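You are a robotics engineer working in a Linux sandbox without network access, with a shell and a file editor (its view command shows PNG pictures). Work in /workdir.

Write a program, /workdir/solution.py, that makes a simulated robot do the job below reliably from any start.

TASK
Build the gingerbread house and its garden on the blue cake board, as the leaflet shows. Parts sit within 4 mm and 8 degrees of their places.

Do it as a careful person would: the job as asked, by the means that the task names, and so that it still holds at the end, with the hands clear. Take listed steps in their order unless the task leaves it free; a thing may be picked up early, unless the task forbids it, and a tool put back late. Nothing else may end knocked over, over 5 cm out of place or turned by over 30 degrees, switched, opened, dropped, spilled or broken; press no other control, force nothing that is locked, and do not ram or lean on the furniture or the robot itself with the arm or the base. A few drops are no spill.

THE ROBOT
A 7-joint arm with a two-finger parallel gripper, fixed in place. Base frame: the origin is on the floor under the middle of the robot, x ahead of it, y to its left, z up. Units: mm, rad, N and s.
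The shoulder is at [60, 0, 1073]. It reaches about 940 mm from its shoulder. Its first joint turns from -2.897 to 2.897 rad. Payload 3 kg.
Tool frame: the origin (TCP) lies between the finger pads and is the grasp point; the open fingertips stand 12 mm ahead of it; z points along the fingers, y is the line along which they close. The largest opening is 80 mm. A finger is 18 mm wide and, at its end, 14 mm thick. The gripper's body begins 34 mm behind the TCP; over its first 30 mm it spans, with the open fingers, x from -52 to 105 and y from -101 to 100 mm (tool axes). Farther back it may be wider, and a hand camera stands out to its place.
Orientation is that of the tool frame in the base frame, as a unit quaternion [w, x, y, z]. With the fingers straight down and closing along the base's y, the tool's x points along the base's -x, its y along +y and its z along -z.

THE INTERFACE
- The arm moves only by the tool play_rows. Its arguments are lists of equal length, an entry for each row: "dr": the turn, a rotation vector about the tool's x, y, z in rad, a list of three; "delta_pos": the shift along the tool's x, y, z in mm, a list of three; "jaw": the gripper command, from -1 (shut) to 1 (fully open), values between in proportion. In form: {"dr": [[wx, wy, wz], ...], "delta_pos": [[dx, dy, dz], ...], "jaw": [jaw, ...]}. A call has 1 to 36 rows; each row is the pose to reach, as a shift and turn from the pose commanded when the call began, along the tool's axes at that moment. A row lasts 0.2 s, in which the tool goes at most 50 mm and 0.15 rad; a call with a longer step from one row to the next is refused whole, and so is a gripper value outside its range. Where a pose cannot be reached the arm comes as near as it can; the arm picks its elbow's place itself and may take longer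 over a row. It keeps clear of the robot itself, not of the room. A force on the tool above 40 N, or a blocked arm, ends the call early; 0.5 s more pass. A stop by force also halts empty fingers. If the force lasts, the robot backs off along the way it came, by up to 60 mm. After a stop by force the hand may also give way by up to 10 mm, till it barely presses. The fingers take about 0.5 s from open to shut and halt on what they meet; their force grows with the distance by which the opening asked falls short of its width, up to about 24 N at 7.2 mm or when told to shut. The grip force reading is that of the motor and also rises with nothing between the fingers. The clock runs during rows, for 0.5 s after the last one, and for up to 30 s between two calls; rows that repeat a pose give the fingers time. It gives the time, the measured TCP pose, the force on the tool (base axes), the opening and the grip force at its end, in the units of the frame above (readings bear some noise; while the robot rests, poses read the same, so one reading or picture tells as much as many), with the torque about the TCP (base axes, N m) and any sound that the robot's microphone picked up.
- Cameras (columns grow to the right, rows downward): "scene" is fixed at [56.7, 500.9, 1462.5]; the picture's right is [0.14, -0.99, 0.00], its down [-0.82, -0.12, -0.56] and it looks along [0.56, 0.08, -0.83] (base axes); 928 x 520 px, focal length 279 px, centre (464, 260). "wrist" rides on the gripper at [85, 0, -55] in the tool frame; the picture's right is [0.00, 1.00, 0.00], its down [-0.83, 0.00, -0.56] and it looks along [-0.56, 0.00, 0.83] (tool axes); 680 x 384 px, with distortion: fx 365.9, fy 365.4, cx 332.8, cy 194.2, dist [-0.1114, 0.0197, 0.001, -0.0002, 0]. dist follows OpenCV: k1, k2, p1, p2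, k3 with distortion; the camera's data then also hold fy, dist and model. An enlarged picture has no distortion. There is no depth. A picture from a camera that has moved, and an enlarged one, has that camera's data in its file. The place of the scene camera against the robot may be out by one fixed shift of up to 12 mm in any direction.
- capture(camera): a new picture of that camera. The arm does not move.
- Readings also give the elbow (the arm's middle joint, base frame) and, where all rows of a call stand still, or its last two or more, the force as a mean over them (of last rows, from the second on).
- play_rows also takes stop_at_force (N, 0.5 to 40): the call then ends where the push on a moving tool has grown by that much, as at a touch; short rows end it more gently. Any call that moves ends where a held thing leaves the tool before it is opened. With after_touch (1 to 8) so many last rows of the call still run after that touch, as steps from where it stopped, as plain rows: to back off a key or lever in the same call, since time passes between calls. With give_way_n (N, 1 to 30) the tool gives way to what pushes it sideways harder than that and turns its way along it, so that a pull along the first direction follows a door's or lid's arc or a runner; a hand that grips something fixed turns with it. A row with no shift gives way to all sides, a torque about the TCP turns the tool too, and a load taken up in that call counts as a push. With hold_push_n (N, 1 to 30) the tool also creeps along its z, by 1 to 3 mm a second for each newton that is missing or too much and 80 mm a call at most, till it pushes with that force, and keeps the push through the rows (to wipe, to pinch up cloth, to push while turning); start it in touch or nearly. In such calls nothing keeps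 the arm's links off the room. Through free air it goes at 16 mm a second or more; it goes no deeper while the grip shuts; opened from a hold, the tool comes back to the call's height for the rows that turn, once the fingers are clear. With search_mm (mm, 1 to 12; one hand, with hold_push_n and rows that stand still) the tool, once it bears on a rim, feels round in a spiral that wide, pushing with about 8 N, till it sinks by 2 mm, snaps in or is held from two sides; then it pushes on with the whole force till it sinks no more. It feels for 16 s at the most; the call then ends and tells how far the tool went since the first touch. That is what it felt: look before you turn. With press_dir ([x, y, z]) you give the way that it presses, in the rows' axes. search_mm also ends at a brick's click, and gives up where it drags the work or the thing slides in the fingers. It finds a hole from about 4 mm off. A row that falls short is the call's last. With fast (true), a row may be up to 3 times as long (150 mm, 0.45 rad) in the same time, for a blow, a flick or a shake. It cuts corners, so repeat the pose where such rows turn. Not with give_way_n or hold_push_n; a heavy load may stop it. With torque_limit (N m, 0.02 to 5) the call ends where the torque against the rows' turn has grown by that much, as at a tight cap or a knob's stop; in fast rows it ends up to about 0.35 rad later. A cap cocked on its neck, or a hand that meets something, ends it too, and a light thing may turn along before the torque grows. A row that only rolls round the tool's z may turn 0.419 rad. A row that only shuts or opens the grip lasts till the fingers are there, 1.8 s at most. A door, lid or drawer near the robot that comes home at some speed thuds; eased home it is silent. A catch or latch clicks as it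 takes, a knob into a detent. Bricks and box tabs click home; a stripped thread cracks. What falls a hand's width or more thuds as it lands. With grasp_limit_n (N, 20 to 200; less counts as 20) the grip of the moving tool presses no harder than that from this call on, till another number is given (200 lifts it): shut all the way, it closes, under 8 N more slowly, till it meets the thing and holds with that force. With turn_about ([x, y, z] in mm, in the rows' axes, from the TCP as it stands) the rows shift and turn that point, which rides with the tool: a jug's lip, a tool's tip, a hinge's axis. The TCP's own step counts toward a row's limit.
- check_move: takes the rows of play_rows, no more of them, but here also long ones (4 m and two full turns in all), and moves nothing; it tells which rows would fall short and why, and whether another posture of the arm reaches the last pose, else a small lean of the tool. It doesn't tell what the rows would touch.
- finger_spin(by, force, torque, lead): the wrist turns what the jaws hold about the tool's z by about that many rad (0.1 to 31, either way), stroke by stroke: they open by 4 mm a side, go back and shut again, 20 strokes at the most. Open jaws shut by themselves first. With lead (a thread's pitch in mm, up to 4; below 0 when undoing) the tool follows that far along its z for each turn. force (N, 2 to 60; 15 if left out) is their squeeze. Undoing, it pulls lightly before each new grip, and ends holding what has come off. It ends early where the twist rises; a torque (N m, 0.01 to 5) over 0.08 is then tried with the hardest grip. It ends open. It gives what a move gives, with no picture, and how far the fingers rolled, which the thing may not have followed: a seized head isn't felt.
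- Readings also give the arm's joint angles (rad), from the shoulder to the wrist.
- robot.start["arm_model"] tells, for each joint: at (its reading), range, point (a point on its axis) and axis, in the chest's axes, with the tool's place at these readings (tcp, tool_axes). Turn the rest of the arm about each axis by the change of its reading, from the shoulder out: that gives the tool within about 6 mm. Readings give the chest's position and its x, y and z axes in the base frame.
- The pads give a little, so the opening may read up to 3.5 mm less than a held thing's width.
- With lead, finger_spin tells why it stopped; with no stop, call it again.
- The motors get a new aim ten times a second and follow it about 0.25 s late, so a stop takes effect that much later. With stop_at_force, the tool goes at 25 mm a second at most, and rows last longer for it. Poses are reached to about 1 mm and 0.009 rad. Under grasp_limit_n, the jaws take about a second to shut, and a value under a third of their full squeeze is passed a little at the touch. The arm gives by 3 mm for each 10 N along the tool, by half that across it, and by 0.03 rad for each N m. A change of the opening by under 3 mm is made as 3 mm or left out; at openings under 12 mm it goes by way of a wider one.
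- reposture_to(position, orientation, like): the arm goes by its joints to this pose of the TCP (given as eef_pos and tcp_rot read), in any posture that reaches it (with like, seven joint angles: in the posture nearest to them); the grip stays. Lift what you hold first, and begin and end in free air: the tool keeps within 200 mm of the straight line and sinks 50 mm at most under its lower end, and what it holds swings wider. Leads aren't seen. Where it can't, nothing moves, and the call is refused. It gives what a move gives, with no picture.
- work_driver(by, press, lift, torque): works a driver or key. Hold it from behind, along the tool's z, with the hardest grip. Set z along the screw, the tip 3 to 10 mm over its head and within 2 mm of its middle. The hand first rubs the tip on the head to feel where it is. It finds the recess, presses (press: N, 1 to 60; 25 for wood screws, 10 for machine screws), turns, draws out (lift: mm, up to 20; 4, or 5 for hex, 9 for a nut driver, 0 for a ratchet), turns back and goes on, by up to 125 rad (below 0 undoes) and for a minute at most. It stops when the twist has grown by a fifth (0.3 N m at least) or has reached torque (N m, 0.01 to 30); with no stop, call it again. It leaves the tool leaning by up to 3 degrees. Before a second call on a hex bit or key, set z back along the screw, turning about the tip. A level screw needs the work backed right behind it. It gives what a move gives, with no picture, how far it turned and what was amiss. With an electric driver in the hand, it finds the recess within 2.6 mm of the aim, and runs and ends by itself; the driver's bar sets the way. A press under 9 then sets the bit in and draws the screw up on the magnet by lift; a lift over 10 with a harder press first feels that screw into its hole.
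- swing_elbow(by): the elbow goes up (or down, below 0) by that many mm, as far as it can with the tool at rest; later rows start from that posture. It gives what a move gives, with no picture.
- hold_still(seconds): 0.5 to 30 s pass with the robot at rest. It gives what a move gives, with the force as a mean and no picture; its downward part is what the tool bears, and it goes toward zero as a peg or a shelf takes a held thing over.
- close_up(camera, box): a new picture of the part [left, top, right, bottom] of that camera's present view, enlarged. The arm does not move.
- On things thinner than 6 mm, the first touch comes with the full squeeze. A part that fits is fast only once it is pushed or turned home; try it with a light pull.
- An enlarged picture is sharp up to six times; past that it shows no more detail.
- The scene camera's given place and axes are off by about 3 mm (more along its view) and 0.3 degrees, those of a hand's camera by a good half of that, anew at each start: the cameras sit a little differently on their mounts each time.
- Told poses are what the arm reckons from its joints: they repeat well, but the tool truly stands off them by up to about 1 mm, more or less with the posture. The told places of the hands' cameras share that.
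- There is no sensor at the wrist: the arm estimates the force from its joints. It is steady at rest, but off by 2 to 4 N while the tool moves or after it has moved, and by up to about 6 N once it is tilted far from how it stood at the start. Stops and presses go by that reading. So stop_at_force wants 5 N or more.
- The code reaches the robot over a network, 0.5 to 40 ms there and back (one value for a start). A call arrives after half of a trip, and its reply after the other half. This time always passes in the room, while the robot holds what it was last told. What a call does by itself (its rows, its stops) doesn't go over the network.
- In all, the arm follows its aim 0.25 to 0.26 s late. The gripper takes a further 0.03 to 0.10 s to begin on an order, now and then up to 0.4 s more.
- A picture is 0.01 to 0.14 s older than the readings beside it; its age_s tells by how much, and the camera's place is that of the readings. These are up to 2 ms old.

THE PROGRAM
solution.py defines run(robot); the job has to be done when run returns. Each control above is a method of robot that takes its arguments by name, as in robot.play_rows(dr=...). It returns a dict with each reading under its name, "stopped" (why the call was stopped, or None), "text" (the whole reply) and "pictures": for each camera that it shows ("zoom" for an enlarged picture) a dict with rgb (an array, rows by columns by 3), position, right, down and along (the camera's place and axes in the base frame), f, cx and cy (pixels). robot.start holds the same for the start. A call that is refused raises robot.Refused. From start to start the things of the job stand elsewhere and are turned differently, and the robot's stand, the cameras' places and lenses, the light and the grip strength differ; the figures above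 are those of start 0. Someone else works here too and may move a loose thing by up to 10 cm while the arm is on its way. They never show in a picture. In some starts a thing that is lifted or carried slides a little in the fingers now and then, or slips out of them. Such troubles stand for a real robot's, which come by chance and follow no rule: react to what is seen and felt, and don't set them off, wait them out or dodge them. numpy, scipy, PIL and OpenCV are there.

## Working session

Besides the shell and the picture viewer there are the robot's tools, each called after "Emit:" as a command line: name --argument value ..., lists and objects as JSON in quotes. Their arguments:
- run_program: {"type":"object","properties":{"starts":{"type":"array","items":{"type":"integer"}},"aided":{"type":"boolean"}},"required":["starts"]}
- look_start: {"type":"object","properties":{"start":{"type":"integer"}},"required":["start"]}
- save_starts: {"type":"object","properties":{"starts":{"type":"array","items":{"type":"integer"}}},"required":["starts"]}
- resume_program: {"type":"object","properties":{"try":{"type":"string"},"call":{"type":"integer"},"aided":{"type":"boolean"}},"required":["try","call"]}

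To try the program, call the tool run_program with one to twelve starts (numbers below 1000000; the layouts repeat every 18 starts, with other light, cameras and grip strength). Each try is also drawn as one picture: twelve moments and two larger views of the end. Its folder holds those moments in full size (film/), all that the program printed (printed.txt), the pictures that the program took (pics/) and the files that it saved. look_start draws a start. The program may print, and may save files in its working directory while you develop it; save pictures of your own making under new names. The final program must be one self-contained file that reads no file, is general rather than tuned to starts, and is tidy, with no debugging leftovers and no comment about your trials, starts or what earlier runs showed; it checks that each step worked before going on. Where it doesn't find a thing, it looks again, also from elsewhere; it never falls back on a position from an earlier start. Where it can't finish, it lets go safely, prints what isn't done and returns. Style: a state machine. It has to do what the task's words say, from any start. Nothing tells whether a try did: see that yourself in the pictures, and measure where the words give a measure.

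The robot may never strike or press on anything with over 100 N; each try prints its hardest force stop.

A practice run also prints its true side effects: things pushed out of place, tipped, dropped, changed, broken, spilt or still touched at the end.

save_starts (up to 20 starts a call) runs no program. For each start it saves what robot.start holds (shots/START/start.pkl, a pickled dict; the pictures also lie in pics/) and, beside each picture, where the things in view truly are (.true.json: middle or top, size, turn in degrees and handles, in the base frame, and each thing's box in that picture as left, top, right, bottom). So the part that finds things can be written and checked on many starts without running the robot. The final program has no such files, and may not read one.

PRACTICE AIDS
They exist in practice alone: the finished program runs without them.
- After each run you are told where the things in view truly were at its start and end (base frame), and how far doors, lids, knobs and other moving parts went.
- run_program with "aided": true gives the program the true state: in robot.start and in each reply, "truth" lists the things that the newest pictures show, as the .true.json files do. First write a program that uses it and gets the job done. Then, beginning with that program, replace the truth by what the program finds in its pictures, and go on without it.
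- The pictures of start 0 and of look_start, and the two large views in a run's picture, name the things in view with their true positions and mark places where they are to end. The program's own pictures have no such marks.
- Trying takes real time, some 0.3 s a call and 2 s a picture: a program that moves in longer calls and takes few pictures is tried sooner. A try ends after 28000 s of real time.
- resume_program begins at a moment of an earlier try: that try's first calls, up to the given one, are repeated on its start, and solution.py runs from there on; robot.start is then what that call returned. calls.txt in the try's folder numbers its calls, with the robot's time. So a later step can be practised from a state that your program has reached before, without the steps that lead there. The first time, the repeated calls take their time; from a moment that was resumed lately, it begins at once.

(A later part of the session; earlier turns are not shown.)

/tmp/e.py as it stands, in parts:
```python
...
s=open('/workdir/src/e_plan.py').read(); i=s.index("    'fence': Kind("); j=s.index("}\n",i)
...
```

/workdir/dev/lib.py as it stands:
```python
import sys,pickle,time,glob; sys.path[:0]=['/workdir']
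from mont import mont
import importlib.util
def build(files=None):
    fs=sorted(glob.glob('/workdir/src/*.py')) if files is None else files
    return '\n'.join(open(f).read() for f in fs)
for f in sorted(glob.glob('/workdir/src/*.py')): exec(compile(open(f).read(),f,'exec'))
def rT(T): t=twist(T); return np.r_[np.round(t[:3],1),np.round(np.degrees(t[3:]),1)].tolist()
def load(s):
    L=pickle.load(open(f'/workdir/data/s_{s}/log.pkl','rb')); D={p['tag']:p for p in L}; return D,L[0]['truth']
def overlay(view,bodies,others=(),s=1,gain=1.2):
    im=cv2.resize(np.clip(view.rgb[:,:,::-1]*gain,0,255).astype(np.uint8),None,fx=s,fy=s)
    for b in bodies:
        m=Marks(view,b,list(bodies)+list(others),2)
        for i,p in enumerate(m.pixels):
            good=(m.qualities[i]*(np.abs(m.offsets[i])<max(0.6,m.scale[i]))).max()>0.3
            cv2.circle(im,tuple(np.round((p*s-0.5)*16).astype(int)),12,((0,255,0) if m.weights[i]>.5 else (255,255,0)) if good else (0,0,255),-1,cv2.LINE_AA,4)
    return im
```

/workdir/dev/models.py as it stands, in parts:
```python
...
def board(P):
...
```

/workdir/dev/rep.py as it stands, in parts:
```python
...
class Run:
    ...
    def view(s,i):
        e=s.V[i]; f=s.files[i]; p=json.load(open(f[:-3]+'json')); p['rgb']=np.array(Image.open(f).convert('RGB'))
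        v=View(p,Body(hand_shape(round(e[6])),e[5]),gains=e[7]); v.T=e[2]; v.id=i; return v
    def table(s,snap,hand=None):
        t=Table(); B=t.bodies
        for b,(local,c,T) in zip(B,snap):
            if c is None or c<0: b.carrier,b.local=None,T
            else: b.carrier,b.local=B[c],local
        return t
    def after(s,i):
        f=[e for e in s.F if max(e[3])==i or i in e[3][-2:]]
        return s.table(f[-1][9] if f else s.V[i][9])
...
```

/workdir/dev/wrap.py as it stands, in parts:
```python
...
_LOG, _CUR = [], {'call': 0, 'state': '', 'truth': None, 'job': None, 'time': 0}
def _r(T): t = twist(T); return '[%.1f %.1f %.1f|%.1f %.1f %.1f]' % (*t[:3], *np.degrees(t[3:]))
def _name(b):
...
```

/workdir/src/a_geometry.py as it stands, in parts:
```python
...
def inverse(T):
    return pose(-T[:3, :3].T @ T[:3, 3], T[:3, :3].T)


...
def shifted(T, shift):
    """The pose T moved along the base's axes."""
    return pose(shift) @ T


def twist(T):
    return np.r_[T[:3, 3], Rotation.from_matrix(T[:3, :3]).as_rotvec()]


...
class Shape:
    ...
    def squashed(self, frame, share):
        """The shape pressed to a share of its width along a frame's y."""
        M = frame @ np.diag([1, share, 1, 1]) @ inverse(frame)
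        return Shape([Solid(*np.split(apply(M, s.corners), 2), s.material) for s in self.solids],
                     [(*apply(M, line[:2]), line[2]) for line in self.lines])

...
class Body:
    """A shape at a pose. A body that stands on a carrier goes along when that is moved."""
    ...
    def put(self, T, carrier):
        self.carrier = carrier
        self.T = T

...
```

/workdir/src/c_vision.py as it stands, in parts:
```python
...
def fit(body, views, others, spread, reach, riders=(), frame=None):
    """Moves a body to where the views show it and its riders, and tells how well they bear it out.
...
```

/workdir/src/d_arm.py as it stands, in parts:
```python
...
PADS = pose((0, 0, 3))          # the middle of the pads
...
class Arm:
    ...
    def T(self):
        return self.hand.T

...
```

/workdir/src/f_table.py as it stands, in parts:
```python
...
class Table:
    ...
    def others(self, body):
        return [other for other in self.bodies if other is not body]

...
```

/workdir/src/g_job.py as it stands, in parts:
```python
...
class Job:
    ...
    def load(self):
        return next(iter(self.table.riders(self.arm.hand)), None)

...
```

```bash
cd /workdir; cat > dev/z3.py <<'E'
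"""true slides in the fingers, from the grip to the first held picture"""
import pickle,sys,glob,numpy as np
from scipy.spatial.transform import Rotation as R
np.set_printoptions(precision=1,suppress=True,linewidth=200)
rows=[];n=0
for d in sorted(sum([glob.glob(f'/workdir/runs/{r}_start*') for r in sys.argv[1:]],[])):
    try: L=pickle.load(open(d+'/log.pkl','rb'))
    except Exception: continue
    name=None; st=None; truth=None; prev=None; ref=None
    def local(r,truth,name):
        p=np.array(r['eef_pos']); key={'dark':'tree','pale':'tree','candy':'stick','orange':'gum','purple':'gum','yellow':'gum'}.get(name,name)
        c=[t for t in truth or [] if key in t['name']]
        if not c: return None
        f=min(c,key=lambda t:np.linalg.norm(np.array(t['centre'])-p))
        if np.linalg.norm(np.array(f['centre'])-p)>90: return None
        return np.array(f['centre'])-p,f['tilt']
    for e in L:
        if e[0]=='say' and e[1].startswith('APPROACH'): name=e[1].split()[4]; line=e[1]
        if e[0]=='state':
            st=e[1]
            if st=='lift': ref=local(prev,truth,name); w0=prev['width']; g0=prev['grasp_force']; n+=1
            if st=='lost' and ref is not None: rows.append((name,d[-12:],e[2],'LOST',w0,g0)); ref=None
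        if e[0]=='call':
            r=e[4]
            if e[2]=='close_up' and r.get('truth'):
                truth=r['truth']
                if st=='carry' and ref is not None:
                    now=local(prev,truth,name)
                    if now is not None and abs(now[0][2]-ref[0][2])>2.5: rows.append((name,d[-12:],e[1],'slid %.0f tilt %s->%s'%(ref[0][2]-now[0][2],ref[1],now[1]),w0,g0,prev['width'],prev['grasp_force']))
                    ref=None
            if e[2]=='play_rows': prev=r
print(n)
for r in sorted(rows): print(*r)
E
./py z3.py 036 037 038 039 042 043 044 047
```

```text
1715
candy 036_start104 783 LOST 11.6 15.2
candy 037_start120 1155 LOST 12.0 7.5
candy 037_start120 1188 LOST 12.0 8.3
candy 037_start121 1352 LOST 11.6 10.8
candy 037_start122 1247 LOST 12.0 9.7
candy 037_start123 1153 LOST 12.0 12.1
candy 037_start123 1182 LOST 11.5 13.5
candy 037_start124 1207 LOST 11.9 7.9
candy 037_start124 1237 LOST 11.9 7.7
candy 037_start125 1462 LOST 12.0 16.2
candy 037_start125 1498 LOST 12.0 16.8
candy 038_start133 835 LOST 12.0 18.0
candy 038_start138 757 LOST 11.8 11.1
candy 039_start142 1742 LOST 11.7 17.8
candy 039_start142 1782 LOST 11.8 24.1
candy 039_start142 1822 slid 6 tilt 90->2 10.4 17.3 10.4 17.0
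candy 039_start143 1870 LOST 11.9 14.8
candy 039_start143 1908 LOST 11.9 14.5
candy 039_start143 2012 slid 4 tilt 78->91 10.8 16.5 10.8 16.4
candy 039_start143 2050 slid 6 tilt 90->175 10.8 16.2 10.8 15.9
candy 039_start144 1773 LOST 12.1 9.7
candy 039_start144 1834 LOST 12.1 10.9
candy 039_start145 2676 LOST 11.8 9.6
candy 039_start145 2713 LOST 11.5 11.1
candy 039_start146 1430 LOST 11.5 11.7
candy 039_start146 1489 LOST 11.8 13.3
candy 039_start146 1532 slid -6 tilt 101->179 11.2 14.1 11.2 14.0
candy 039_start147 2289 LOST 11.5 9.8
candy 039_start147 2365 LOST 11.8 9.5
candy 042_start215 1175 slid 4 tilt 90->178 9.6 17.8 9.6 17.6
candy 042_start220 1187 slid 12 tilt 0->2 11.3 17.6 11.1 15.9
candy 043_start220 1204 slid 8 tilt 0->1 11.6 17.1 11.1 14.7
candy 043_start220 1549 slid 10 tilt 90->2 11.1 17.8 11.1 17.8
candy 043_start220 1585 slid 14 tilt 0->0 11.6 17.3 10.8 14.1
candy 044_start220 996 slid 5 tilt 0->0 11.8 16.5 11.2 15.0
dark 036_start104 348 LOST 33.0 9.8
dark 037_start120 619 LOST 33.1 5.2
dark 037_start120 660 LOST 33.6 6.3
dark 037_start121 589 LOST 33.2 8.7
dark 037_start121 629 LOST 33.3 8.6
dark 037_start121 706 slid 4 tilt 90->2 33.2 7.2 33.2 7.1
dark 037_start122 583 LOST 33.2 6.9
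dark 037_start122 666 LOST 33.2 6.1
dark 037_start123 558 LOST 33.2 7.0
dark 037_start123 596 LOST 33.0 6.1
dark 037_start124 789 LOST 33.3 5.2
dark 037_start124 827 LOST 33.3 3.7
dark 037_start125 610 LOST 33.0 8.8
dark 037_start125 648 LOST 33.3 10.9
dark 039_start142 763 LOST 32.7 14.2
dark 039_start142 802 LOST 32.8 15.2
dark 039_start142 841 slid 6 tilt 78->2 33.1 15.2 33.1 14.7
dark 039_start143 701 LOST 33.1 13.8
dark 039_start143 740 LOST 33.1 10.1
dark 039_start143 771 slid -4 tilt 48->1 43.2 14.2 43.2 13.5
dark 039_start144 1003 LOST 33.1 5.3
dark 039_start144 1035 LOST 33.1 5.3
dark 039_start145 1403 LOST 33.3 8.4
dark 039_start145 1778 LOST 33.3 9.0
dark 039_start146 787 LOST 33.0 9.1
dark 039_start147 830 LOST 33.1 8.2
dark 039_start147 907 LOST 33.1 8.5
dark 039_start147 1086 slid 3 tilt 90->6 33.0 8.2 33.0 8.8
door 037_start120 192 LOST 29.4 8.5
door 037_start121 276 LOST 29.1 15.0
door 037_start122 281 LOST 29.2 12.5
door 037_start123 237 LOST 29.5 12.6
door 037_start124 240 LOST 29.6 7.3
door 037_start125 265 LOST 29.1 15.9
door 038_start134 214 slid 4 tilt 0->0 29.4 10.4 29.1 9.5
door 039_start142 276 LOST 28.8 22.4
door 039_start142 361 slid -6 tilt 90->4 28.9 22.2 28.9 22.3
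door 039_start143 289 LOST 29.2 17.4
door 039_start143 382 slid -7 tilt 90->1 28.8 16.4 28.8 17.4
door 039_start144 394 LOST 29.2 8.8
door 039_start144 514 slid -7 tilt 90->1 29.2 8.1 29.2 8.3
door 039_start145 314 LOST 29.1 13.6
door 039_start146 263 LOST 29.4 12.6
door 039_start146 399 slid -6 tilt 90->3 29.1 12.0 29.1 12.0
door 039_start147 272 LOST 29.4 11.7
door 039_start147 436 slid -17 tilt 90->1 28.9 10.7 28.9 11.1
fence 036_start104 748 slid 3 tilt 0->0 60.1 2.3 60.1 2.0
fence 036_start106 888 slid 3 tilt 0->0 59.8 1.1 59.8 1.7
fence 037_start120 999 LOST 60.0 2.1
fence 037_start120 1062 LOST 60.0 1.0
fence 037_start121 1207 LOST 60.0 1.8
fence 037_start121 1260 LOST 59.8 1.8
fence 037_start122 1036 LOST 60.0 0.6
fence 037_start122 1084 LOST 60.0 1.9
fence 037_start123 939 LOST 60.0 1.9
fence 037_start123 988 LOST 60.0 1.7
fence 037_start123 1083 slid -7 tilt 59->1 60.0 1.5 60.0 0.9
fence 037_start125 1211 LOST 59.8 2.5
fence 037_start125 1271 LOST 60.1 1.6
fence 037_start125 1366 slid 13 tilt 0->1 59.8 2.3 59.8 1.9
fence 038_start132 724 slid 11 tilt 0->1 60.0 1.5 59.8 1.5
fence 038_start138 719 slid 14 tilt 0->0 60.0 1.6 59.8 1.4
fence 038_start140 681 slid 12 tilt 0->0 60.0 2.1 60.0 1.6
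fence 039_start142 1416 LOST 60.0 1.8
fence 039_start142 1503 LOST 60.0 2.5
fence 039_start142 1625 slid -9 tilt 74->0 60.0 1.4 60.0 1.8
fence 039_start143 1375 LOST 60.1 2.3
fence 039_start143 1433 LOST 59.8 2.0
fence 039_start143 1559 LOST 59.8 2.3
fence 039_start143 1646 slid 3 tilt 74->92 59.8 1.6 59.8 2.0
fence 039_start143 1762 slid -4 tilt 90->4 59.8 2.2 59.8 2.3
fence 039_start144 1560 LOST 60.1 1.3
fence 039_start144 1680 LOST 60.1 1.5
fence 039_start145 2440 LOST 60.2 1.2
fence 039_start145 2537 LOST 60.2 0.8
fence 039_start146 1219 LOST 60.2 1.7
fence 039_start146 1338 LOST 60.2 1.6
fence 039_start147 2071 LOST 60.0 1.4
fence 039_start147 2214 LOST 60.0 1.1
fence 043_start215 740 slid 4 tilt 0->0 60.0 2.0 60.0 2.2
fence 043_start223 691 slid 6 tilt 0->1 60.0 1.5 59.8 2.1
fence 044_start231 663 slid 3 tilt 0->0 60.1 1.9 60.1 2.3
fence 047_start239 665 LOST 60.0 2.0
fence 047_start240 647 LOST 59.9 2.3
fence 047_start240 703 slid 4 tilt 0->1 59.9 1.9 59.9 1.6
fence 047_start242 727 slid 4 tilt 0->0 60.0 1.9 60.0 1.2
gable 036_start101 72 LOST 6.7 14.8
gable 037_start125 70 LOST 6.0 36.3
gable 042_start212 48 slid 15 tilt 0->0 6.2 29.7 5.7 14.3
gable 047_start245 74 slid 23 tilt 0->6 6.1 13.2 5.5 11.0
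pale 037_start121 784 LOST 33.3 7.4
pale 037_start121 823 LOST 33.3 7.7
pale 037_start122 744 LOST 33.4 7.1
pale 037_start122 788 LOST 33.6 9.2
pale 037_start124 908 LOST 33.3 4.7
pale 039_start142 929 LOST 32.9 15.4
pale 039_start142 992 slid -9 tilt 63->1 42.8 14.5 42.8 15.2
pale 039_start143 887 LOST 33.1 13.4
pale 039_start144 1166 LOST 33.5 6.6
pale 039_start147 1126 LOST 33.3 8.9
pale 039_start147 1165 LOST 33.3 9.4
roof 036_start100 253 slid -8 tilt 0->35 28.2 12.6 27.9 12.2
roof 036_start100 330 slid -8 tilt 0->38 28.6 11.4 28.6 10.8
roof 036_start102 232 slid -8 tilt 0->38 28.4 8.4 28.4 8.0
roof 036_start102 268 slid -6 tilt 0->38 28.2 8.9 28.2 8.5
roof 036_start103 241 slid -7 tilt 0->37 28.3 8.7 28.3 9.0
roof 036_start103 273 slid -6 tilt 0->38 28.3 9.1 28.3 8.0
roof 036_start104 244 slid -7 tilt 0->38 27.7 13.0 27.7 13.4
roof 036_start104 280 slid -7 tilt 0->38 28.1 15.1 28.1 15.0
roof 036_start105 235 slid -9 tilt 0->38 28.4 9.7 28.4 10.0
roof 036_start105 272 slid -7 tilt 0->38 28.4 10.1 28.4 9.9
roof 036_start106 311 slid -8 tilt 0->38 28.0 11.2 28.0 12.2
roof 036_start106 350 slid -4 tilt 0->35 28.0 11.6 28.0 11.5
roof 036_start107 237 slid -8 tilt 0->38 27.6 17.4 27.6 17.7
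roof 036_start107 273 slid -5 tilt 0->34 27.4 15.9 27.6 16.5
roof 036_start108 260 slid -8 tilt 0->38 27.9 11.4 27.9 11.7
roof 036_start108 294 slid -6 tilt 0->35 27.7 11.6 27.7 11.4
roof 036_start109 227 slid -8 tilt 0->38 27.7 15.6 27.7 15.5
roof 036_start109 264 slid -6 tilt 0->38 28.3 16.8 28.1 16.1
roof 036_start110 242 slid -8 tilt 0->38 27.8 13.5 27.8 13.0
roof 036_start110 281 slid -8 tilt 0->37 27.8 13.3 27.8 13.4
roof 036_start111 235 slid -7 tilt 0->38 28.1 14.1 28.1 13.3
roof 036_start111 273 slid -7 tilt 0->38 27.7 13.3 27.7 12.8
roof 037_start120 236 LOST 28.3 8.3
roof 037_start120 274 slid -6 tilt 5->38 28.3 8.9 28.3 8.6
roof 037_start120 312 LOST 28.3 8.7
roof 037_start120 353 slid -8 tilt 5->37 28.5 7.1 28.3 6.8
roof 037_start121 322 LOST 28.2 12.2
roof 037_start121 363 slid -5 tilt 8->38 28.1 12.8 28.1 12.6
roof 037_start121 401 LOST 28.2 11.9
roof 037_start121 440 LOST 28.1 12.7
roof 037_start121 478 slid -6 tilt 5->38 28.1 13.0 28.1 13.0
roof 037_start122 359 LOST 28.0 11.9
roof 037_start122 418 LOST 28.0 11.8
roof 037_start122 457 slid -8 tilt 20->38 28.2 10.0 28.2 10.4
roof 037_start122 500 slid -7 tilt 0->38 28.0 11.3 28.0 11.7
roof 037_start123 278 LOST 28.2 10.0
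roof 037_start123 306 LOST 28.2 9.6
roof 037_start123 345 slid -8 tilt 0->38 28.2 10.2 28.2 9.7
roof 037_start124 289 LOST 28.6 6.8
roof 037_start124 328 LOST 28.6 6.3
roof 037_start124 363 LOST 28.6 8.2
roof 037_start124 401 slid -7 tilt 0->37 28.6 8.1 28.6 7.5
roof 037_start124 570 LOST 28.6 6.0
roof 037_start124 610 slid -6 tilt 0->38 28.6 6.4 28.6 6.7
roof 037_start125 307 LOST 27.8 13.8
roof 037_start125 347 slid -6 tilt 0->38 27.8 13.6 27.8 13.3
roof 037_start125 388 LOST 27.8 12.9
roof 037_start125 431 slid -8 tilt 5->37 27.8 13.0 27.8 14.0
roof 038_start130 237 slid -6 tilt 0->38 27.7 13.7 27.7 13.3
roof 038_start130 299 slid -8 tilt 0->38 27.7 13.9 27.7 14.1
roof 038_start131 232 slid -7 tilt 0->38 28.1 12.5 28.1 13.0
roof 038_start131 269 slid -7 tilt 0->38 28.0 13.3 28.0 13.6
roof 038_start132 237 LOST 28.4 9.2
roof 038_start132 275 slid -6 tilt 4->37 28.2 8.9 28.2 8.2
roof 038_start132 316 slid -8 tilt 0->38 28.2 10.8 28.2 10.5
roof 038_start133 236 slid -9 tilt 0->38 27.8 11.5 27.8 11.5
roof 038_start133 274 slid -7 tilt 0->38 27.8 12.8 27.8 12.5
roof 038_start134 255 slid -8 tilt 0->38 28.5 9.0 28.2 9.3
roof 038_start134 290 slid -6 tilt 0->38 28.2 8.7 28.2 8.5
roof 038_start135 238 slid -7 tilt 0->38 28.2 10.4 28.2 10.0
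roof 038_start135 276 slid -6 tilt 0->38 28.2 10.0 28.2 10.0
roof 038_start136 240 slid -8 tilt 0->39 28.2 14.9 28.2 14.4
roof 038_start136 330 slid -8 tilt 0->38 28.2 13.4 28.2 12.5
roof 038_start137 246 slid -8 tilt 0->38 28.3 16.6 28.3 16.4
roof 038_start137 292 slid -7 tilt 0->39 27.9 18.2 27.9 18.1
roof 038_start138 239 slid -9 tilt 0->38 27.8 13.3 27.8 13.2
roof 038_start138 278 slid -6 tilt 0->33 27.7 13.0 27.7 13.0
roof 038_start139 231 slid -8 tilt 0->38 28.2 12.1 28.2 12.6
roof 038_start139 268 slid -6 tilt 0->38 28.2 11.9 28.2 11.9
roof 038_start140 268 slid -7 tilt 0->38 27.9 14.8 27.9 14.9
roof 038_start140 307 slid -7 tilt 0->38 28.5 15.3 28.5 15.1
roof 038_start141 236 slid -9 tilt 0->38 28.2 8.0 28.2 7.8
roof 038_start141 273 slid -6 tilt 0->38 28.5 7.1 28.5 7.5
roof 039_start142 437 LOST 27.8 16.6
roof 039_start142 467 LOST 27.2 17.9
roof 039_start142 506 slid -8 tilt 0->37 27.2 18.5 27.2 17.3
roof 039_start143 457 LOST 27.7 17.2
roof 039_start143 532 LOST 27.7 17.0
roof 039_start143 572 slid -9 tilt 12->38 27.7 17.6 27.7 16.9
roof 039_start144 593 LOST 28.5 9.4
roof 039_start144 743 LOST 28.5 8.9
roof 039_start144 780 slid -10 tilt 5->38 28.5 8.5 28.5 8.9
roof 039_start144 832 LOST 28.5 8.9
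roof 039_start145 410 LOST 27.8 13.4
roof 039_start145 450 slid 4 tilt 7->18 27.8 12.0 28.2 11.0
roof 039_start145 589 LOST 27.8 13.6
roof 039_start145 628 slid -6 tilt 0->38 27.8 14.0 27.8 13.3
roof 039_start146 480 LOST 28.2 12.9
roof 039_start146 518 LOST 28.2 12.2
roof 039_start146 565 slid -6 tilt 5->38 27.8 13.4 27.8 13.1
roof 039_start147 540 LOST 28.1 11.0
roof 039_start147 629 LOST 27.8 10.9
roof 039_start147 667 slid -6 tilt 6->38 28.1 11.6 28.1 11.8
roof 039_start147 717 slid -4 tilt 0->32 28.1 11.0 28.1 11.0
roof 042_start201 235 slid -7 tilt 0->38 27.8 14.6 27.8 13.9
roof 042_start201 268 slid -8 tilt 0->38 27.8 14.3 27.8 14.6
roof 042_start202 237 slid -9 tilt 0->38 28.1 10.9 28.1 11.1
roof 042_start202 274 slid -6 tilt 0->38 28.0 9.5 28.0 10.3
roof 042_start208 261 slid -8 tilt 0->35 28.1 13.4 27.8 12.8
roof 042_start208 338 slid -8 tilt 0->38 28.1 14.9 28.1 14.1
roof 042_start212 261 slid -5 tilt 0->34 27.7 15.9 27.7 16.1
roof 042_start212 300 slid -8 tilt 0->38 27.9 17.2 27.9 17.0
roof 042_start213 238 slid -8 tilt 0->38 28.4 10.2 28.4 9.8
roof 042_start213 273 slid -6 tilt 0->38 28.4 10.1 28.4 10.2
roof 042_start214 247 slid -8 tilt 0->37 27.9 13.8 27.9 13.2
roof 042_start214 312 slid -7 tilt 0->38 27.6 11.1 27.6 10.7
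roof 042_start215 240 slid -8 tilt 0->38 27.8 15.6 27.8 15.9
roof 042_start215 273 slid -6 tilt 0->35 27.8 17.5 27.8 16.4
roof 042_start216 231 slid -8 tilt 0->38 28.1 14.0 28.1 13.8
roof 042_start216 266 slid -8 tilt 0->38 27.7 13.7 27.7 13.5
roof 042_start217 268 slid -7 tilt 0->38 27.9 11.4 27.9 10.8
roof 042_start217 304 slid -7 tilt 0->38 28.1 12.0 28.1 12.3
roof 042_start218 413 slid -8 tilt 0->38 27.8 13.1 27.8 12.9
roof 042_start218 451 slid -8 tilt 0->38 27.5 14.2 27.3 13.7
roof 042_start219 236 slid -3 tilt 0->34 28.1 10.9 27.9 10.8
roof 042_start219 273 slid -9 tilt 0->38 28.1 11.6 28.1 11.4
roof 042_start220 238 slid -8 tilt 0->38 27.8 15.5 27.8 16.2
roof 042_start220 299 slid -8 tilt 0->38 27.6 16.1 27.6 16.1
roof 043_start201 256 slid -6 tilt 0->38 27.8 14.6 27.8 14.5
roof 043_start201 293 slid -8 tilt 0->38 27.8 14.7 27.8 14.1
roof 043_start213 236 slid -8 tilt 0->38 28.4 9.9 28.4 10.3
roof 043_start213 272 slid -7 tilt 0->38 28.4 9.9 28.4 9.9
roof 043_start215 234 slid -8 tilt 0->38 27.8 15.6 27.8 15.5
roof 043_start215 272 slid -7 tilt 0->38 27.8 16.4 27.8 16.4
roof 043_start216 242 slid -8 tilt 0->38 27.7 13.9 27.7 13.8
roof 043_start216 280 slid -9 tilt 0->37 27.7 14.4 27.7 13.3
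roof 043_start218 241 slid -7 tilt 0->38 27.5 15.1 27.5 14.6
roof 043_start218 306 slid -8 tilt 0->38 27.3 13.2 27.3 13.2
roof 043_start219 244 slid -7 tilt 0->36 28.0 11.4 28.0 11.9
roof 043_start219 280 slid -8 tilt 0->35 28.1 10.7 28.1 10.7
roof 043_start220 286 LOST 27.8 16.4
roof 043_start220 326 slid -6 tilt 5->39 27.8 16.6 27.8 16.1
roof 043_start220 363 slid -9 tilt 0->38 27.9 16.6 27.9 16.4
roof 043_start221 249 slid -8 tilt 0->38 27.6 13.1 27.6 13.5
roof 043_start221 284 slid -9 tilt 0->38 28.0 12.5 28.0 12.3
roof 043_start222 247 slid -8 tilt 0->38 28.0 12.3 28.0 12.6
roof 043_start222 291 slid -7 tilt 0->38 28.0 12.0 28.0 12.3
roof 043_start223 272 slid -8 tilt 0->38 28.1 11.4 28.1 11.6
roof 043_start223 308 slid -7 tilt 0->38 28.1 11.4 28.1 11.0
roof 043_start224 231 slid -8 tilt 0->38 28.2 10.7 28.2 10.9
roof 043_start224 267 slid -8 tilt 0->38 28.0 10.5 28.0 10.7
roof 043_start225 245 slid -7 tilt 0->38 28.0 12.4 28.0 13.0
roof 043_start225 283 slid -7 tilt 0->38 27.8 14.7 27.8 14.7
roof 044_start138 235 slid -8 tilt 0->37 27.8 13.1 27.8 13.4
roof 044_start138 271 slid -8 tilt 0->38 27.7 13.4 27.7 12.9
roof 044_start208 282 slid -8 tilt 0->39 28.1 12.4 28.1 11.9
roof 044_start208 358 slid -7 tilt 0->38 28.1 13.6 28.1 13.9
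roof 044_start220 243 slid -8 tilt 0->38 27.8 15.5 27.8 16.1
roof 044_start220 281 slid -8 tilt 0->38 27.6 15.3 27.6 16.0
roof 044_start226 244 slid -8 tilt 0->39 28.6 11.2 28.4 10.8
roof 044_start226 317 slid -7 tilt 0->38 28.4 10.8 28.4 11.7
roof 044_start227 237 slid -8 tilt 0->38 28.0 19.4 28.0 19.5
roof 044_start227 279 slid -8 tilt 0->38 28.0 14.4 27.7 14.0
roof 044_start228 239 slid -8 tilt 0->38 28.1 11.4 28.1 12.1
roof 044_start228 275 slid -7 tilt 0->38 28.1 11.2 28.1 11.1
roof 044_start229 233 slid -7 tilt 0->38 28.4 8.5 28.4 8.7
roof 044_start229 268 slid -6 tilt 0->38 28.4 8.3 28.4 8.7
roof 044_start230 230 slid -7 tilt 0->38 27.6 17.9 27.6 17.1
roof 044_start230 269 slid -7 tilt 0->38 27.9 16.6 27.9 17.3
roof 044_start231 231 slid -8 tilt 0->38 28.1 10.6 28.1 10.9
roof 044_start231 266 slid -3 tilt 0->34 28.1 10.5 28.1 10.4
roof 044_start232 226 slid -8 tilt 0->38 28.2 11.2 28.2 11.2
roof 044_start232 263 slid -7 tilt 0->38 28.2 11.7 28.2 11.2
roof 044_start233 237 slid -8 tilt 0->38 28.3 9.0 28.3 8.8
roof 044_start233 272 slid -7 tilt 0->38 28.3 8.9 28.3 9.1
roof 044_start234 234 slid -8 tilt 0->38 27.9 12.4 27.9 13.3
roof 044_start234 268 slid -7 tilt 0->38 27.7 12.4 27.7 12.8
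roof 047_start235 242 slid -8 tilt 0->38 27.8 13.0 27.8 12.8
roof 047_start235 277 slid -7 tilt 0->38 28.1 16.4 28.1 15.8
roof 047_start236 265 slid -8 tilt 0->38 27.6 14.7 27.6 14.8
roof 047_start236 304 slid -8 tilt 0->37 27.3 14.3 27.3 13.3
roof 047_start237 235 slid -6 tilt 0->38 27.8 12.1 27.8 12.0
roof 047_start237 275 slid -7 tilt 0->38 27.8 11.0 27.8 11.0
roof 047_start238 236 slid -7 tilt 0->38 27.8 14.4 27.8 14.4
roof 047_start238 269 slid -8 tilt 0->37 27.8 13.1 27.8 13.5
roof 047_start239 242 slid -6 tilt 0->38 27.8 14.7 27.8 14.6
roof 047_start240 234 slid -9 tilt 0->38 27.9 14.5 27.9 14.8
roof 047_start240 272 slid -7 tilt 0->38 28.1 15.1 28.1 15.3
roof 047_start241 232 slid -9 tilt 0->38 28.6 8.7 28.6 9.0
roof 047_start241 267 slid -7 tilt 0->38 28.6 8.6 28.6 8.0
roof 047_start242 247 slid -8 tilt 0->38 27.8 11.5 27.8 11.8
roof 047_start242 284 slid -9 tilt 0->37 28.1 9.0 28.1 9.6
roof 047_start243 232 slid -6 tilt 0->38 27.8 16.3 27.8 16.0
roof 047_start243 274 slid -6 tilt 0->38 27.8 15.5 27.8 16.0
roof 047_start244 255 slid -8 tilt 0->39 28.2 15.3 28.1 14.9
roof 047_start244 323 slid -7 tilt 0->38 28.2 16.0 28.2 16.0
roof 047_start250 246 slid -8 tilt 0->38 27.8 15.7 27.8 15.2
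roof 047_start250 279 slid -7 tilt 0->38 27.4 14.7 27.4 14.9
wall 036_start100 128 slid 6 tilt 0->0 6.5 13.2 6.5 13.0
wall 036_start108 131 slid 10 tilt 0->0 5.9 11.7 5.6 11.1
wall 037_start120 108 LOST 6.1 18.8
wall 037_start120 148 LOST 6.7 9.6
wall 037_start121 118 LOST 6.5 16.3
wall 037_start121 196 LOST 6.0 16.2
wall 037_start122 116 LOST 6.2 13.6
wall 037_start122 195 LOST 6.2 13.5
wall 037_start123 113 LOST 6.5 12.2
wall 037_start123 149 LOST 6.5 13.2
wall 037_start124 118 LOST 6.8 8.0
wall 037_start124 198 LOST 6.8 9.4
wall 037_start125 142 LOST 6.5 18.9
wall 037_start125 223 LOST 5.7 16.5
wall 038_start140 184 slid 16 tilt 0->0 6.0 26.4 5.7 12.5
wall 039_start142 107 LOST 5.4 19.1
wall 039_start142 192 LOST 5.1 19.3
wall 039_start143 105 LOST 5.4 17.2
wall 039_start143 141 LOST 5.8 17.7
wall 039_start144 110 LOST 6.6 11.4
wall 039_start144 146 LOST 6.6 11.2
wall 039_start144 317 slid 4 tilt 90->0 71.4 4.8 71.4 4.7
wall 039_start145 107 LOST 5.8 14.4
wall 039_start145 188 LOST 5.8 14.5
wall 039_start145 231 slid 9 tilt 74->2 71.4 5.4 71.4 4.9
wall 039_start145 269 slid 15 tilt 0->0 5.8 14.4 5.4 13.2
wall 039_start146 106 LOST 6.4 29.1
wall 039_start146 185 LOST 6.1 28.1
wall 039_start147 111 LOST 6.3 20.7
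wall 039_start147 190 LOST 6.3 20.5
wall 043_start220 110 LOST 4.9 16.0
wall 043_start223 148 LOST 6.5 13.7
```

```bash
cd /workdir; cat dev/hs4.py | head -60; echo ------; cat dev/rep.py | head -50; echo -----; cat dev/mk.py; echo ----; cat dev/sub.py
```

```text
from hs import *
import os; exec(os.environ.get("PRE",""))
name=sys.argv[1]; R=[]
for r,n,pl,bi,local0,groups in cases(name,sys.argv[2:]):
    if abs(np.degrees(np.arctan2(local0[0,2],-local0[2,2])))>30 or not groups: continue
    for k,g in enumerate(groups[:2]+groups[3:5]):
        V=[r.view(i) for i in g]; t=r.table(r.V[g[0]][9]); p=t.bodies[bi]; H=V[0].hand.T; p.put(H@local0,None); pads=H@PADS
        tp=truth_pose(r,g[-1],local0,bi)
        if tp is None or abs(tp[2])>30: break
        def attempt(slide,spread):
            b=Body(p.shape,shifted(p.T,-Z*slide)); return fit(b,V,t.others(p),spread,4,frame=pads),b.T
        a,_=attempt(0,(0.05,0.1,0.05,0.0005,0.0005,0.0005))
        s,T=max((attempt(sl,(0.5,0.25,1.5,0.003,0.03,0.004)) for sl in (0,-4,4,8,12,16)),key=lambda f:f[0]-0.004*gap(p.T,f[1])[0])
        st=(apply(H@local0,[0,0,28])-tp[0])@tp[1]; m=rT(inverse(pads)@T@inverse(p.T)@pads)
        R.append((s-a,a,s,n,g[-1],k,round(st),round(tp[2]),round(np.degrees(np.arctan2(local0[0,2],-local0[2,2]))),m))
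R.sort(key=lambda x:-x[0])
for x in R[:50]: print('%.2f %.2f %.2f %s %d k%d true %d/%d tilt %d'%x[:9],x[9])
print(len(R), np.percentile([x[1] for x in R],[5,25,50,75,95]).round(2))
pickle.dump(R,open('/tmp/hs4.pkl','wb'))
------
from lib import *
import json,os
from PIL import Image
class Run:
    def __init__(s,run):
        s.dir=glob.glob(f'/workdir/runs/{run}*')[0] if not os.path.isdir(run) else run
        s.L=pickle.load(open(s.dir+'/log.pkl','rb')); s.V={e[1]:e for e in s.L if e[0]=='view'}; s.C={e[1]:e for e in s.L if e[0]=='call'}
        s.F=[e for e in s.L if e[0]=='fit']; s.S=[e for e in s.L if e[0]=='state']
        s.files=dict(zip(sorted(s.V),sorted(glob.glob(s.dir+'/pics/*_zoom.png'),key=lambda f:int(os.path.basename(f).split('_')[0]))[-len(s.V):]))
    def view(s,i):
        e=s.V[i]; f=s.files[i]; p=json.load(open(f[:-3]+'json')); p['rgb']=np.array(Image.open(f).convert('RGB'))
        v=View(p,Body(hand_shape(round(e[6])),e[5]),gains=e[7]); v.T=e[2]; v.id=i; return v
    def table(s,snap,hand=None):
        t=Table(); B=t.bodies
        for b,(local,c,T) in zip(B,snap):
            if c is None or c<0: b.carrier,b.local=None,T
            else: b.carrier,b.local=B[c],local
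        return t
    def after(s,i):
        f=[e for e in s.F if max(e[3])==i or i in e[3][-2:]]
        return s.table(f[-1][9] if f else s.V[i][9])
if __name__=='__main__':
    # rep.py RUN cols scale ids... (prefix r = raw)
    r=Run(sys.argv[1]); ims=[]
    for a in sys.argv[4:]:
        i=int(a.lstrip('r')); v=r.view(i); t=r.after(i)
        im=np.clip(v.rgb[:,:,::-1]*1.2,0,255).astype(np.uint8) if a[0]=='r' else overlay(v,[b for b in t.bodies[1:] if b.found],[TABLE])
        cv2.putText(im,str(i),(5,18),0,0.55,(0,255,255),1); ims.append(im)
    mont(ims,'/workdir/m.png',int(sys.argv[2]),float(sys.argv[3]))
-----
"""mk.py final | dev [stop=N] [resume=RUN:CALL]"""
import sys,glob,pickle,base64
src='\n'.join(open(f).read() for f in sorted(glob.glob('/workdir/src/*.py')))
opt=dict(a.split('=') for a in sys.argv[2:])
if sys.argv[1]=='dev':
    res=''
    if 'resume' in opt:
        run,call=opt['resume'].split(':'); L=pickle.load(open(glob.glob(f'/workdir/runs/{run}*/log.pkl')[0],'rb'))
        ev=[e for e in L if e[0]=='state' and e[2]==int(call)]; e=ev[int(opt.get('k',0))]
        res=base64.b64encode(pickle.dumps((opt.get('state',e[1]),e[2],e[3]))).decode(); print('resume at',e[1])
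    src+=open('/workdir/dev/wrap.py').read()+f'\n_STOP={opt.get("stop",99)}\n_RESUME={res!r}\n'
    if 'extra' in opt: src+=open(opt['extra']).read()
open('/workdir/solution.py','w').write(src); compile(src,'s','exec'); print(len(src.splitlines()),'lines')
----
def sub(p,a,b,n=1):
    p='/workdir/src/'+p+('' if p.endswith('.py') else '.py'); s=open(p).read(); assert s.count(a)>=1,(p,a); assert n is None or s.count(a)==n,(p,a,s.count(a)); open(p,'w').write(s.replace(a,b))
```

```bash
cd /workdir; sed -n '/^def fit/,/^def calibrate/p' src/c_vision.py; cat dev/g5.py
```

```text
def fit(body, views, others, spread, reach, riders=(), frame=None):
    """Moves a body to where the views show it and its riders, and tells how well they bear it out.

    spread is the usual error of its pose as a twist in the frame, by default its own;
    reach is how far its edges may be off."""
    # The seventh unknown is how much fatter than its shape the body looks.
    spread = np.r_[np.maximum(spread, 1e-6), 0.3]
    frame = body.T if frame is None else frame
    anchor, spent = inverse(body.T) @ frame, np.zeros(7)
    while True:
        marks = [Marks(view, shown, [*others, body, *riders], reach, 700 if shown is body else 100)
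                 for view in views for shown in (body, *riders)]
        if sum(map(len, marks)) < 8:
            return 0.0
        pivot, evidence = body.T @ anchor, Evidence(marks)
        rates = np.vstack([np.c_[m.rates(pivot), m.outward] for m in marks])
        change = evidence.explain(rates, spread, spent, reach)
        body.T = squared(pivot @ pose(change[:3], change[3:6]) @ inverse(anchor))
        spent[:6] = twist(inverse(frame) @ body.T @ anchor)
        if reach <= 2.5:
            return evidence.support(rates @ change)
        reach = max(reach / 2.5, 2)


def calibrate(board, views, others):
from dry import *
def at(run,call,state='choose'):
    r=Run(run); e=[e for e in r.S if e[2]==call and e[1]==state][0]; d=e[3]; t=r.table(d['snap']); t.cloth=d['cloth'].astype(float)
    steps=leaflet_steps(t.board); S=[s for st in steps for s in st]
    for s,(p,n) in zip(S,d['seats']): s.part,s.tries=(None if p is None else t.parts[p]),n
    j=J(t); j.steps=steps; seats=j.open_seats; used=[s.part for s in S]
    parts=[p for p in t.parts if p not in used and p.name in [x.name for x in seats]]
    t0=time.time(); q=next(filter(None,map(j.first_workable,j.ways(parts,seats))),None)
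    print(run,call,q and descr(q),q and q.seat in seats,'%.0fs'%(time.time()-t0))
at('044_start226',793); at('044_start232',762); at('044_start232',704)
```

```bash
cd /workdir; cat > dev/z4.py <<'E'
from rep import *
def rT(T): t=twist(T); return '[%.1f %.1f %.1f|%.1f %.1f %.1f]'%(*t[:3],*np.degrees(t[3:]))
r=Run('047_start245')
for i in (74,77,80,86):
    V=[r.view(i)]; t=r.table(r.V[i][9]); t.board.T=r.after(i).board.T
    bi=[k for k,s in enumerate(r.V[i][9]) if s[1]==-1][0]; p=t.bodies[bi]; H=V[0].hand.T; p.put(H@r.V[74][9][bi][0],None); pads=H@PADS
    tr=min([x for x in r.V[i][10] if 'gable' in x['name']],key=lambda x:np.linalg.norm(x['centre']-p.centre))
    print(i,'truth-est',np.round(tr['centre']-p.centre,1),tr['tilt'])
    shape=p.shape.squashed(inverse(p.T)@pads,0.9)
    for spread,reach in (((0.5,0.25,1.5,0.003,0.03,0.004),4),((1,0.25,2,0.04,0.05,0.01),7),((2,0.25,3,0.05,0.06,0.02),10)):
      for sl in (0,8,16,24):
        b=Body(shape,shifted(p.T,-Z*sl)); s=fit(b,V,t.others(p),spread,reach,frame=pads)
        print('   ',reach,sl,'%.2f'%s,rT(inverse(pads)@b.T@inverse(p.T)@pads),np.round(b.centre-tr['centre'],1),'tilt %.1f'%np.degrees(np.arccos(b.T[2,2])))
E
./py z4.py
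```

```text
74 truth-est [  0.9   5.4 -24.1] 6
    4 0 0.28 [0.0 -0.0 0.0|0.0 -0.1 -0.0] [-1.  -5.4 24.1] tilt 0.1
    4 8 0.28 [3.3 -0.1 9.1|0.0 -0.3 -0.1] [-1.5 -4.8 14.4] tilt 0.4
    4 16 0.27 [6.5 -0.0 14.9|0.0 -0.0 -0.0] [-1.  -5.3  7.8] tilt 0.1
    4 24 0.24 [9.7 -0.0 21.8|0.0 -0.0 -0.0] [-0.8 -5.4  0.2] tilt 0.1
    7 0 0.43 [0.3 -0.1 -0.4|-0.3 2.3 -1.3] [ 0.5 -6.3 24.4] tilt 2.4
    7 8 0.89 [2.9 -0.8 8.9|2.3 -2.0 -2.6] [-0.9 -2.2 14.8] tilt 3.8
    7 16 0.92 [5.3 -1.5 16.3|4.3 -3.7 -1.9] [-1.1  0.2  7.2] tilt 6.0
    7 24 0.98 [9.0 -2.1 22.0|4.1 -1.3 -2.1] [ 1.1 -1.   0.5] tilt 4.9
    10 0 0.83 [-0.9 -0.1 2.5|1.1 -5.2 -2.8] [-3.7 -1.4 22.3] tilt 5.7
    10 8 0.86 [3.4 -0.5 9.8|1.6 -2.4 -2.9] [-1.3 -2.5 13.8] tilt 3.7
    10 16 0.90 [5.1 -1.1 15.6|2.7 -1.3 -2.6] [-0.8 -1.5  7.9] tilt 3.8
    10 24 0.98 [9.6 -2.1 24.1|4.2 -1.1 -2.2] [ 1.  -0.8 -1.7] tilt 5.0
77 truth-est [  1.8   4.4 -24.2] 6
    4 0 0.28 [0.0 0.1 0.1|0.0 -0.1 0.0] [-1.9 -4.4 24.1] tilt 0.2
    4 8 0.29 [3.3 -0.0 9.0|0.0 -0.1 -0.0] [-2.3 -3.9 14.6] tilt 0.2
    4 16 0.31 [6.6 -0.0 15.2|0.0 -0.0 -0.0] [-2.  -4.2  7.7] tilt 0.2
    4 24 0.30 [9.8 -0.0 21.9|0.0 0.0 -0.0] [-1.8 -4.4  0.2] tilt 0.1
    7 0 0.45 [0.1 -0.2 -0.8|-1.9 3.1 -1.1] [-0.6 -6.2 24.9] tilt 3.2
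    7 8 0.66 [3.5 -0.6 8.9|0.8 0.9 -1.7] [-0.9 -3.4 14.7] tilt 1.7
    7 16 0.92 [6.3 -1.4 15.2|4.3 -0.9 -2.3] [ 0.2 -0.7  7.9] tilt 5.0
    7 24 0.96 [9.9 -1.8 21.7|4.5 0.1 -2.5] [ 1.5 -1.   0.5] tilt 5.2
    10 0 0.82 [-0.2 -0.0 2.6|2.2 -4.4 -3.0] [-3.4 -0.6 22. ] tilt 5.6
    10 8 0.87 [4.1 -0.4 9.9|2.3 -2.5 -3.1] [-1.6 -1.5 13.5] tilt 4.4
    10 16 0.91 [6.0 -1.3 15.4|3.9 -1.6 -2.5] [-0.6 -0.4  7.8] tilt 5.0
    10 24 0.92 [9.5 -1.6 21.8|3.4 -0.9 -2.6] [ 0.3 -0.9  0.5] tilt 4.4
80 truth-est [  3.8   5.9 -24.8] 8
    4 0 0.23 [-0.0 -0.0 0.0|-0.0 -0.0 -0.0] [-3.8 -5.8 24.8] tilt 0.2
    4 8 0.20 [3.3 -0.0 8.8|-0.0 -0.0 -0.0] [-4.2 -5.5 15.4] tilt 0.2
    4 16 0.20 [6.6 -0.0 14.8|0.0 0.0 -0.0] [-3.8 -5.8  8.6] tilt 0.1
    4 24 0.18 [9.8 -0.1 22.1|0.0 -0.0 -0.0] [-3.8 -5.7  0.6] tilt 0.2
    7 0 0.23 [-0.1 -0.0 0.0|0.1 -0.3 -0.2] [-4.  -5.7 24.8] tilt 0.5
    7 8 0.27 [3.2 -0.1 8.9|0.1 -0.7 -0.5] [-4.4 -4.9 15.4] tilt 0.9
    7 16 0.21 [6.6 -0.1 14.8|0.3 -0.1 -0.1] [-3.7 -5.6  8.6] tilt 0.4
    7 24 0.30 [10.0 -1.1 21.9|2.9 0.6 -0.5] [-1.6 -4.2  0.8] tilt 2.9
    10 0 0.79 [-0.4 -0.0 2.3|2.4 -3.7 -4.0] [-5. -2. 23.] tilt 5.5
    10 8 0.87 [2.3 -0.6 10.9|2.8 -2.1 -4.1] [-4.6 -1.3 14. ] tilt 4.9
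    10 16 0.89 [5.9 -1.6 15.0|4.8 -1.1 -3.5] [-1.6 -1.3  8.9] tilt 6.0
    10 24 0.92 [9.5 -2.4 22.1|5.0 -0.9 -3.3] [-0.7 -1.1  0.9] tilt 6.1
86 truth-est [  0.5   1.7 -25.5] 2
    4 0 0.44 [-0.0 -0.1 0.0|0.0 0.0 -0.1] [-0.5 -1.6 25.5] tilt 0.1
    4 8 0.50 [3.2 -0.2 7.4|0.0 0.1 -0.3] [-0.3 -1.4 17.4] tilt 0.3
    4 16 0.89 [6.4 -0.5 14.9|0.0 -0.4 -0.3] [-0.4 -0.9  9.3] tilt 0.4
    4 24 0.91 [9.5 -0.5 22.1|0.1 -0.5 -0.3] [-0.5 -0.8  1.4] tilt 0.5
    7 0 0.81 [-0.2 -0.3 1.2|-1.0 -2.9 -0.7] [-2.2 -0.2 24.5] tilt 2.9
    7 8 0.89 [4.0 -0.3 10.1|-0.0 -1.8 -0.9] [-1.3 -0.3 14.6] tilt 1.8
    7 16 0.91 [6.5 -0.7 17.3|1.2 -1.0 -0.7] [-0.7  0.5  7.1] tilt 1.7
    7 24 0.98 [9.2 -1.0 22.4|2.0 -1.1 -0.3] [-0.   0.8  1.3] tilt 2.3
    10 0 0.81 [-0.6 -0.2 2.9|-0.6 -4.4 -1.0] [-3.6  1.2 23.2] tilt 4.3
    10 8 0.90 [4.4 -0.1 13.4|-0.9 -2.0 -1.1] [-2.5 -0.  11.5] tilt 2.0
    10 16 0.91 [6.7 -0.3 17.2|-0.0 -0.8 -1.1] [-1.1 -0.4  7. ] tilt 0.9
    10 24 0.92 [9.3 -0.9 22.3|1.8 -0.5 -0.6] [0.2 0.4 1.3] tilt 2.0
```

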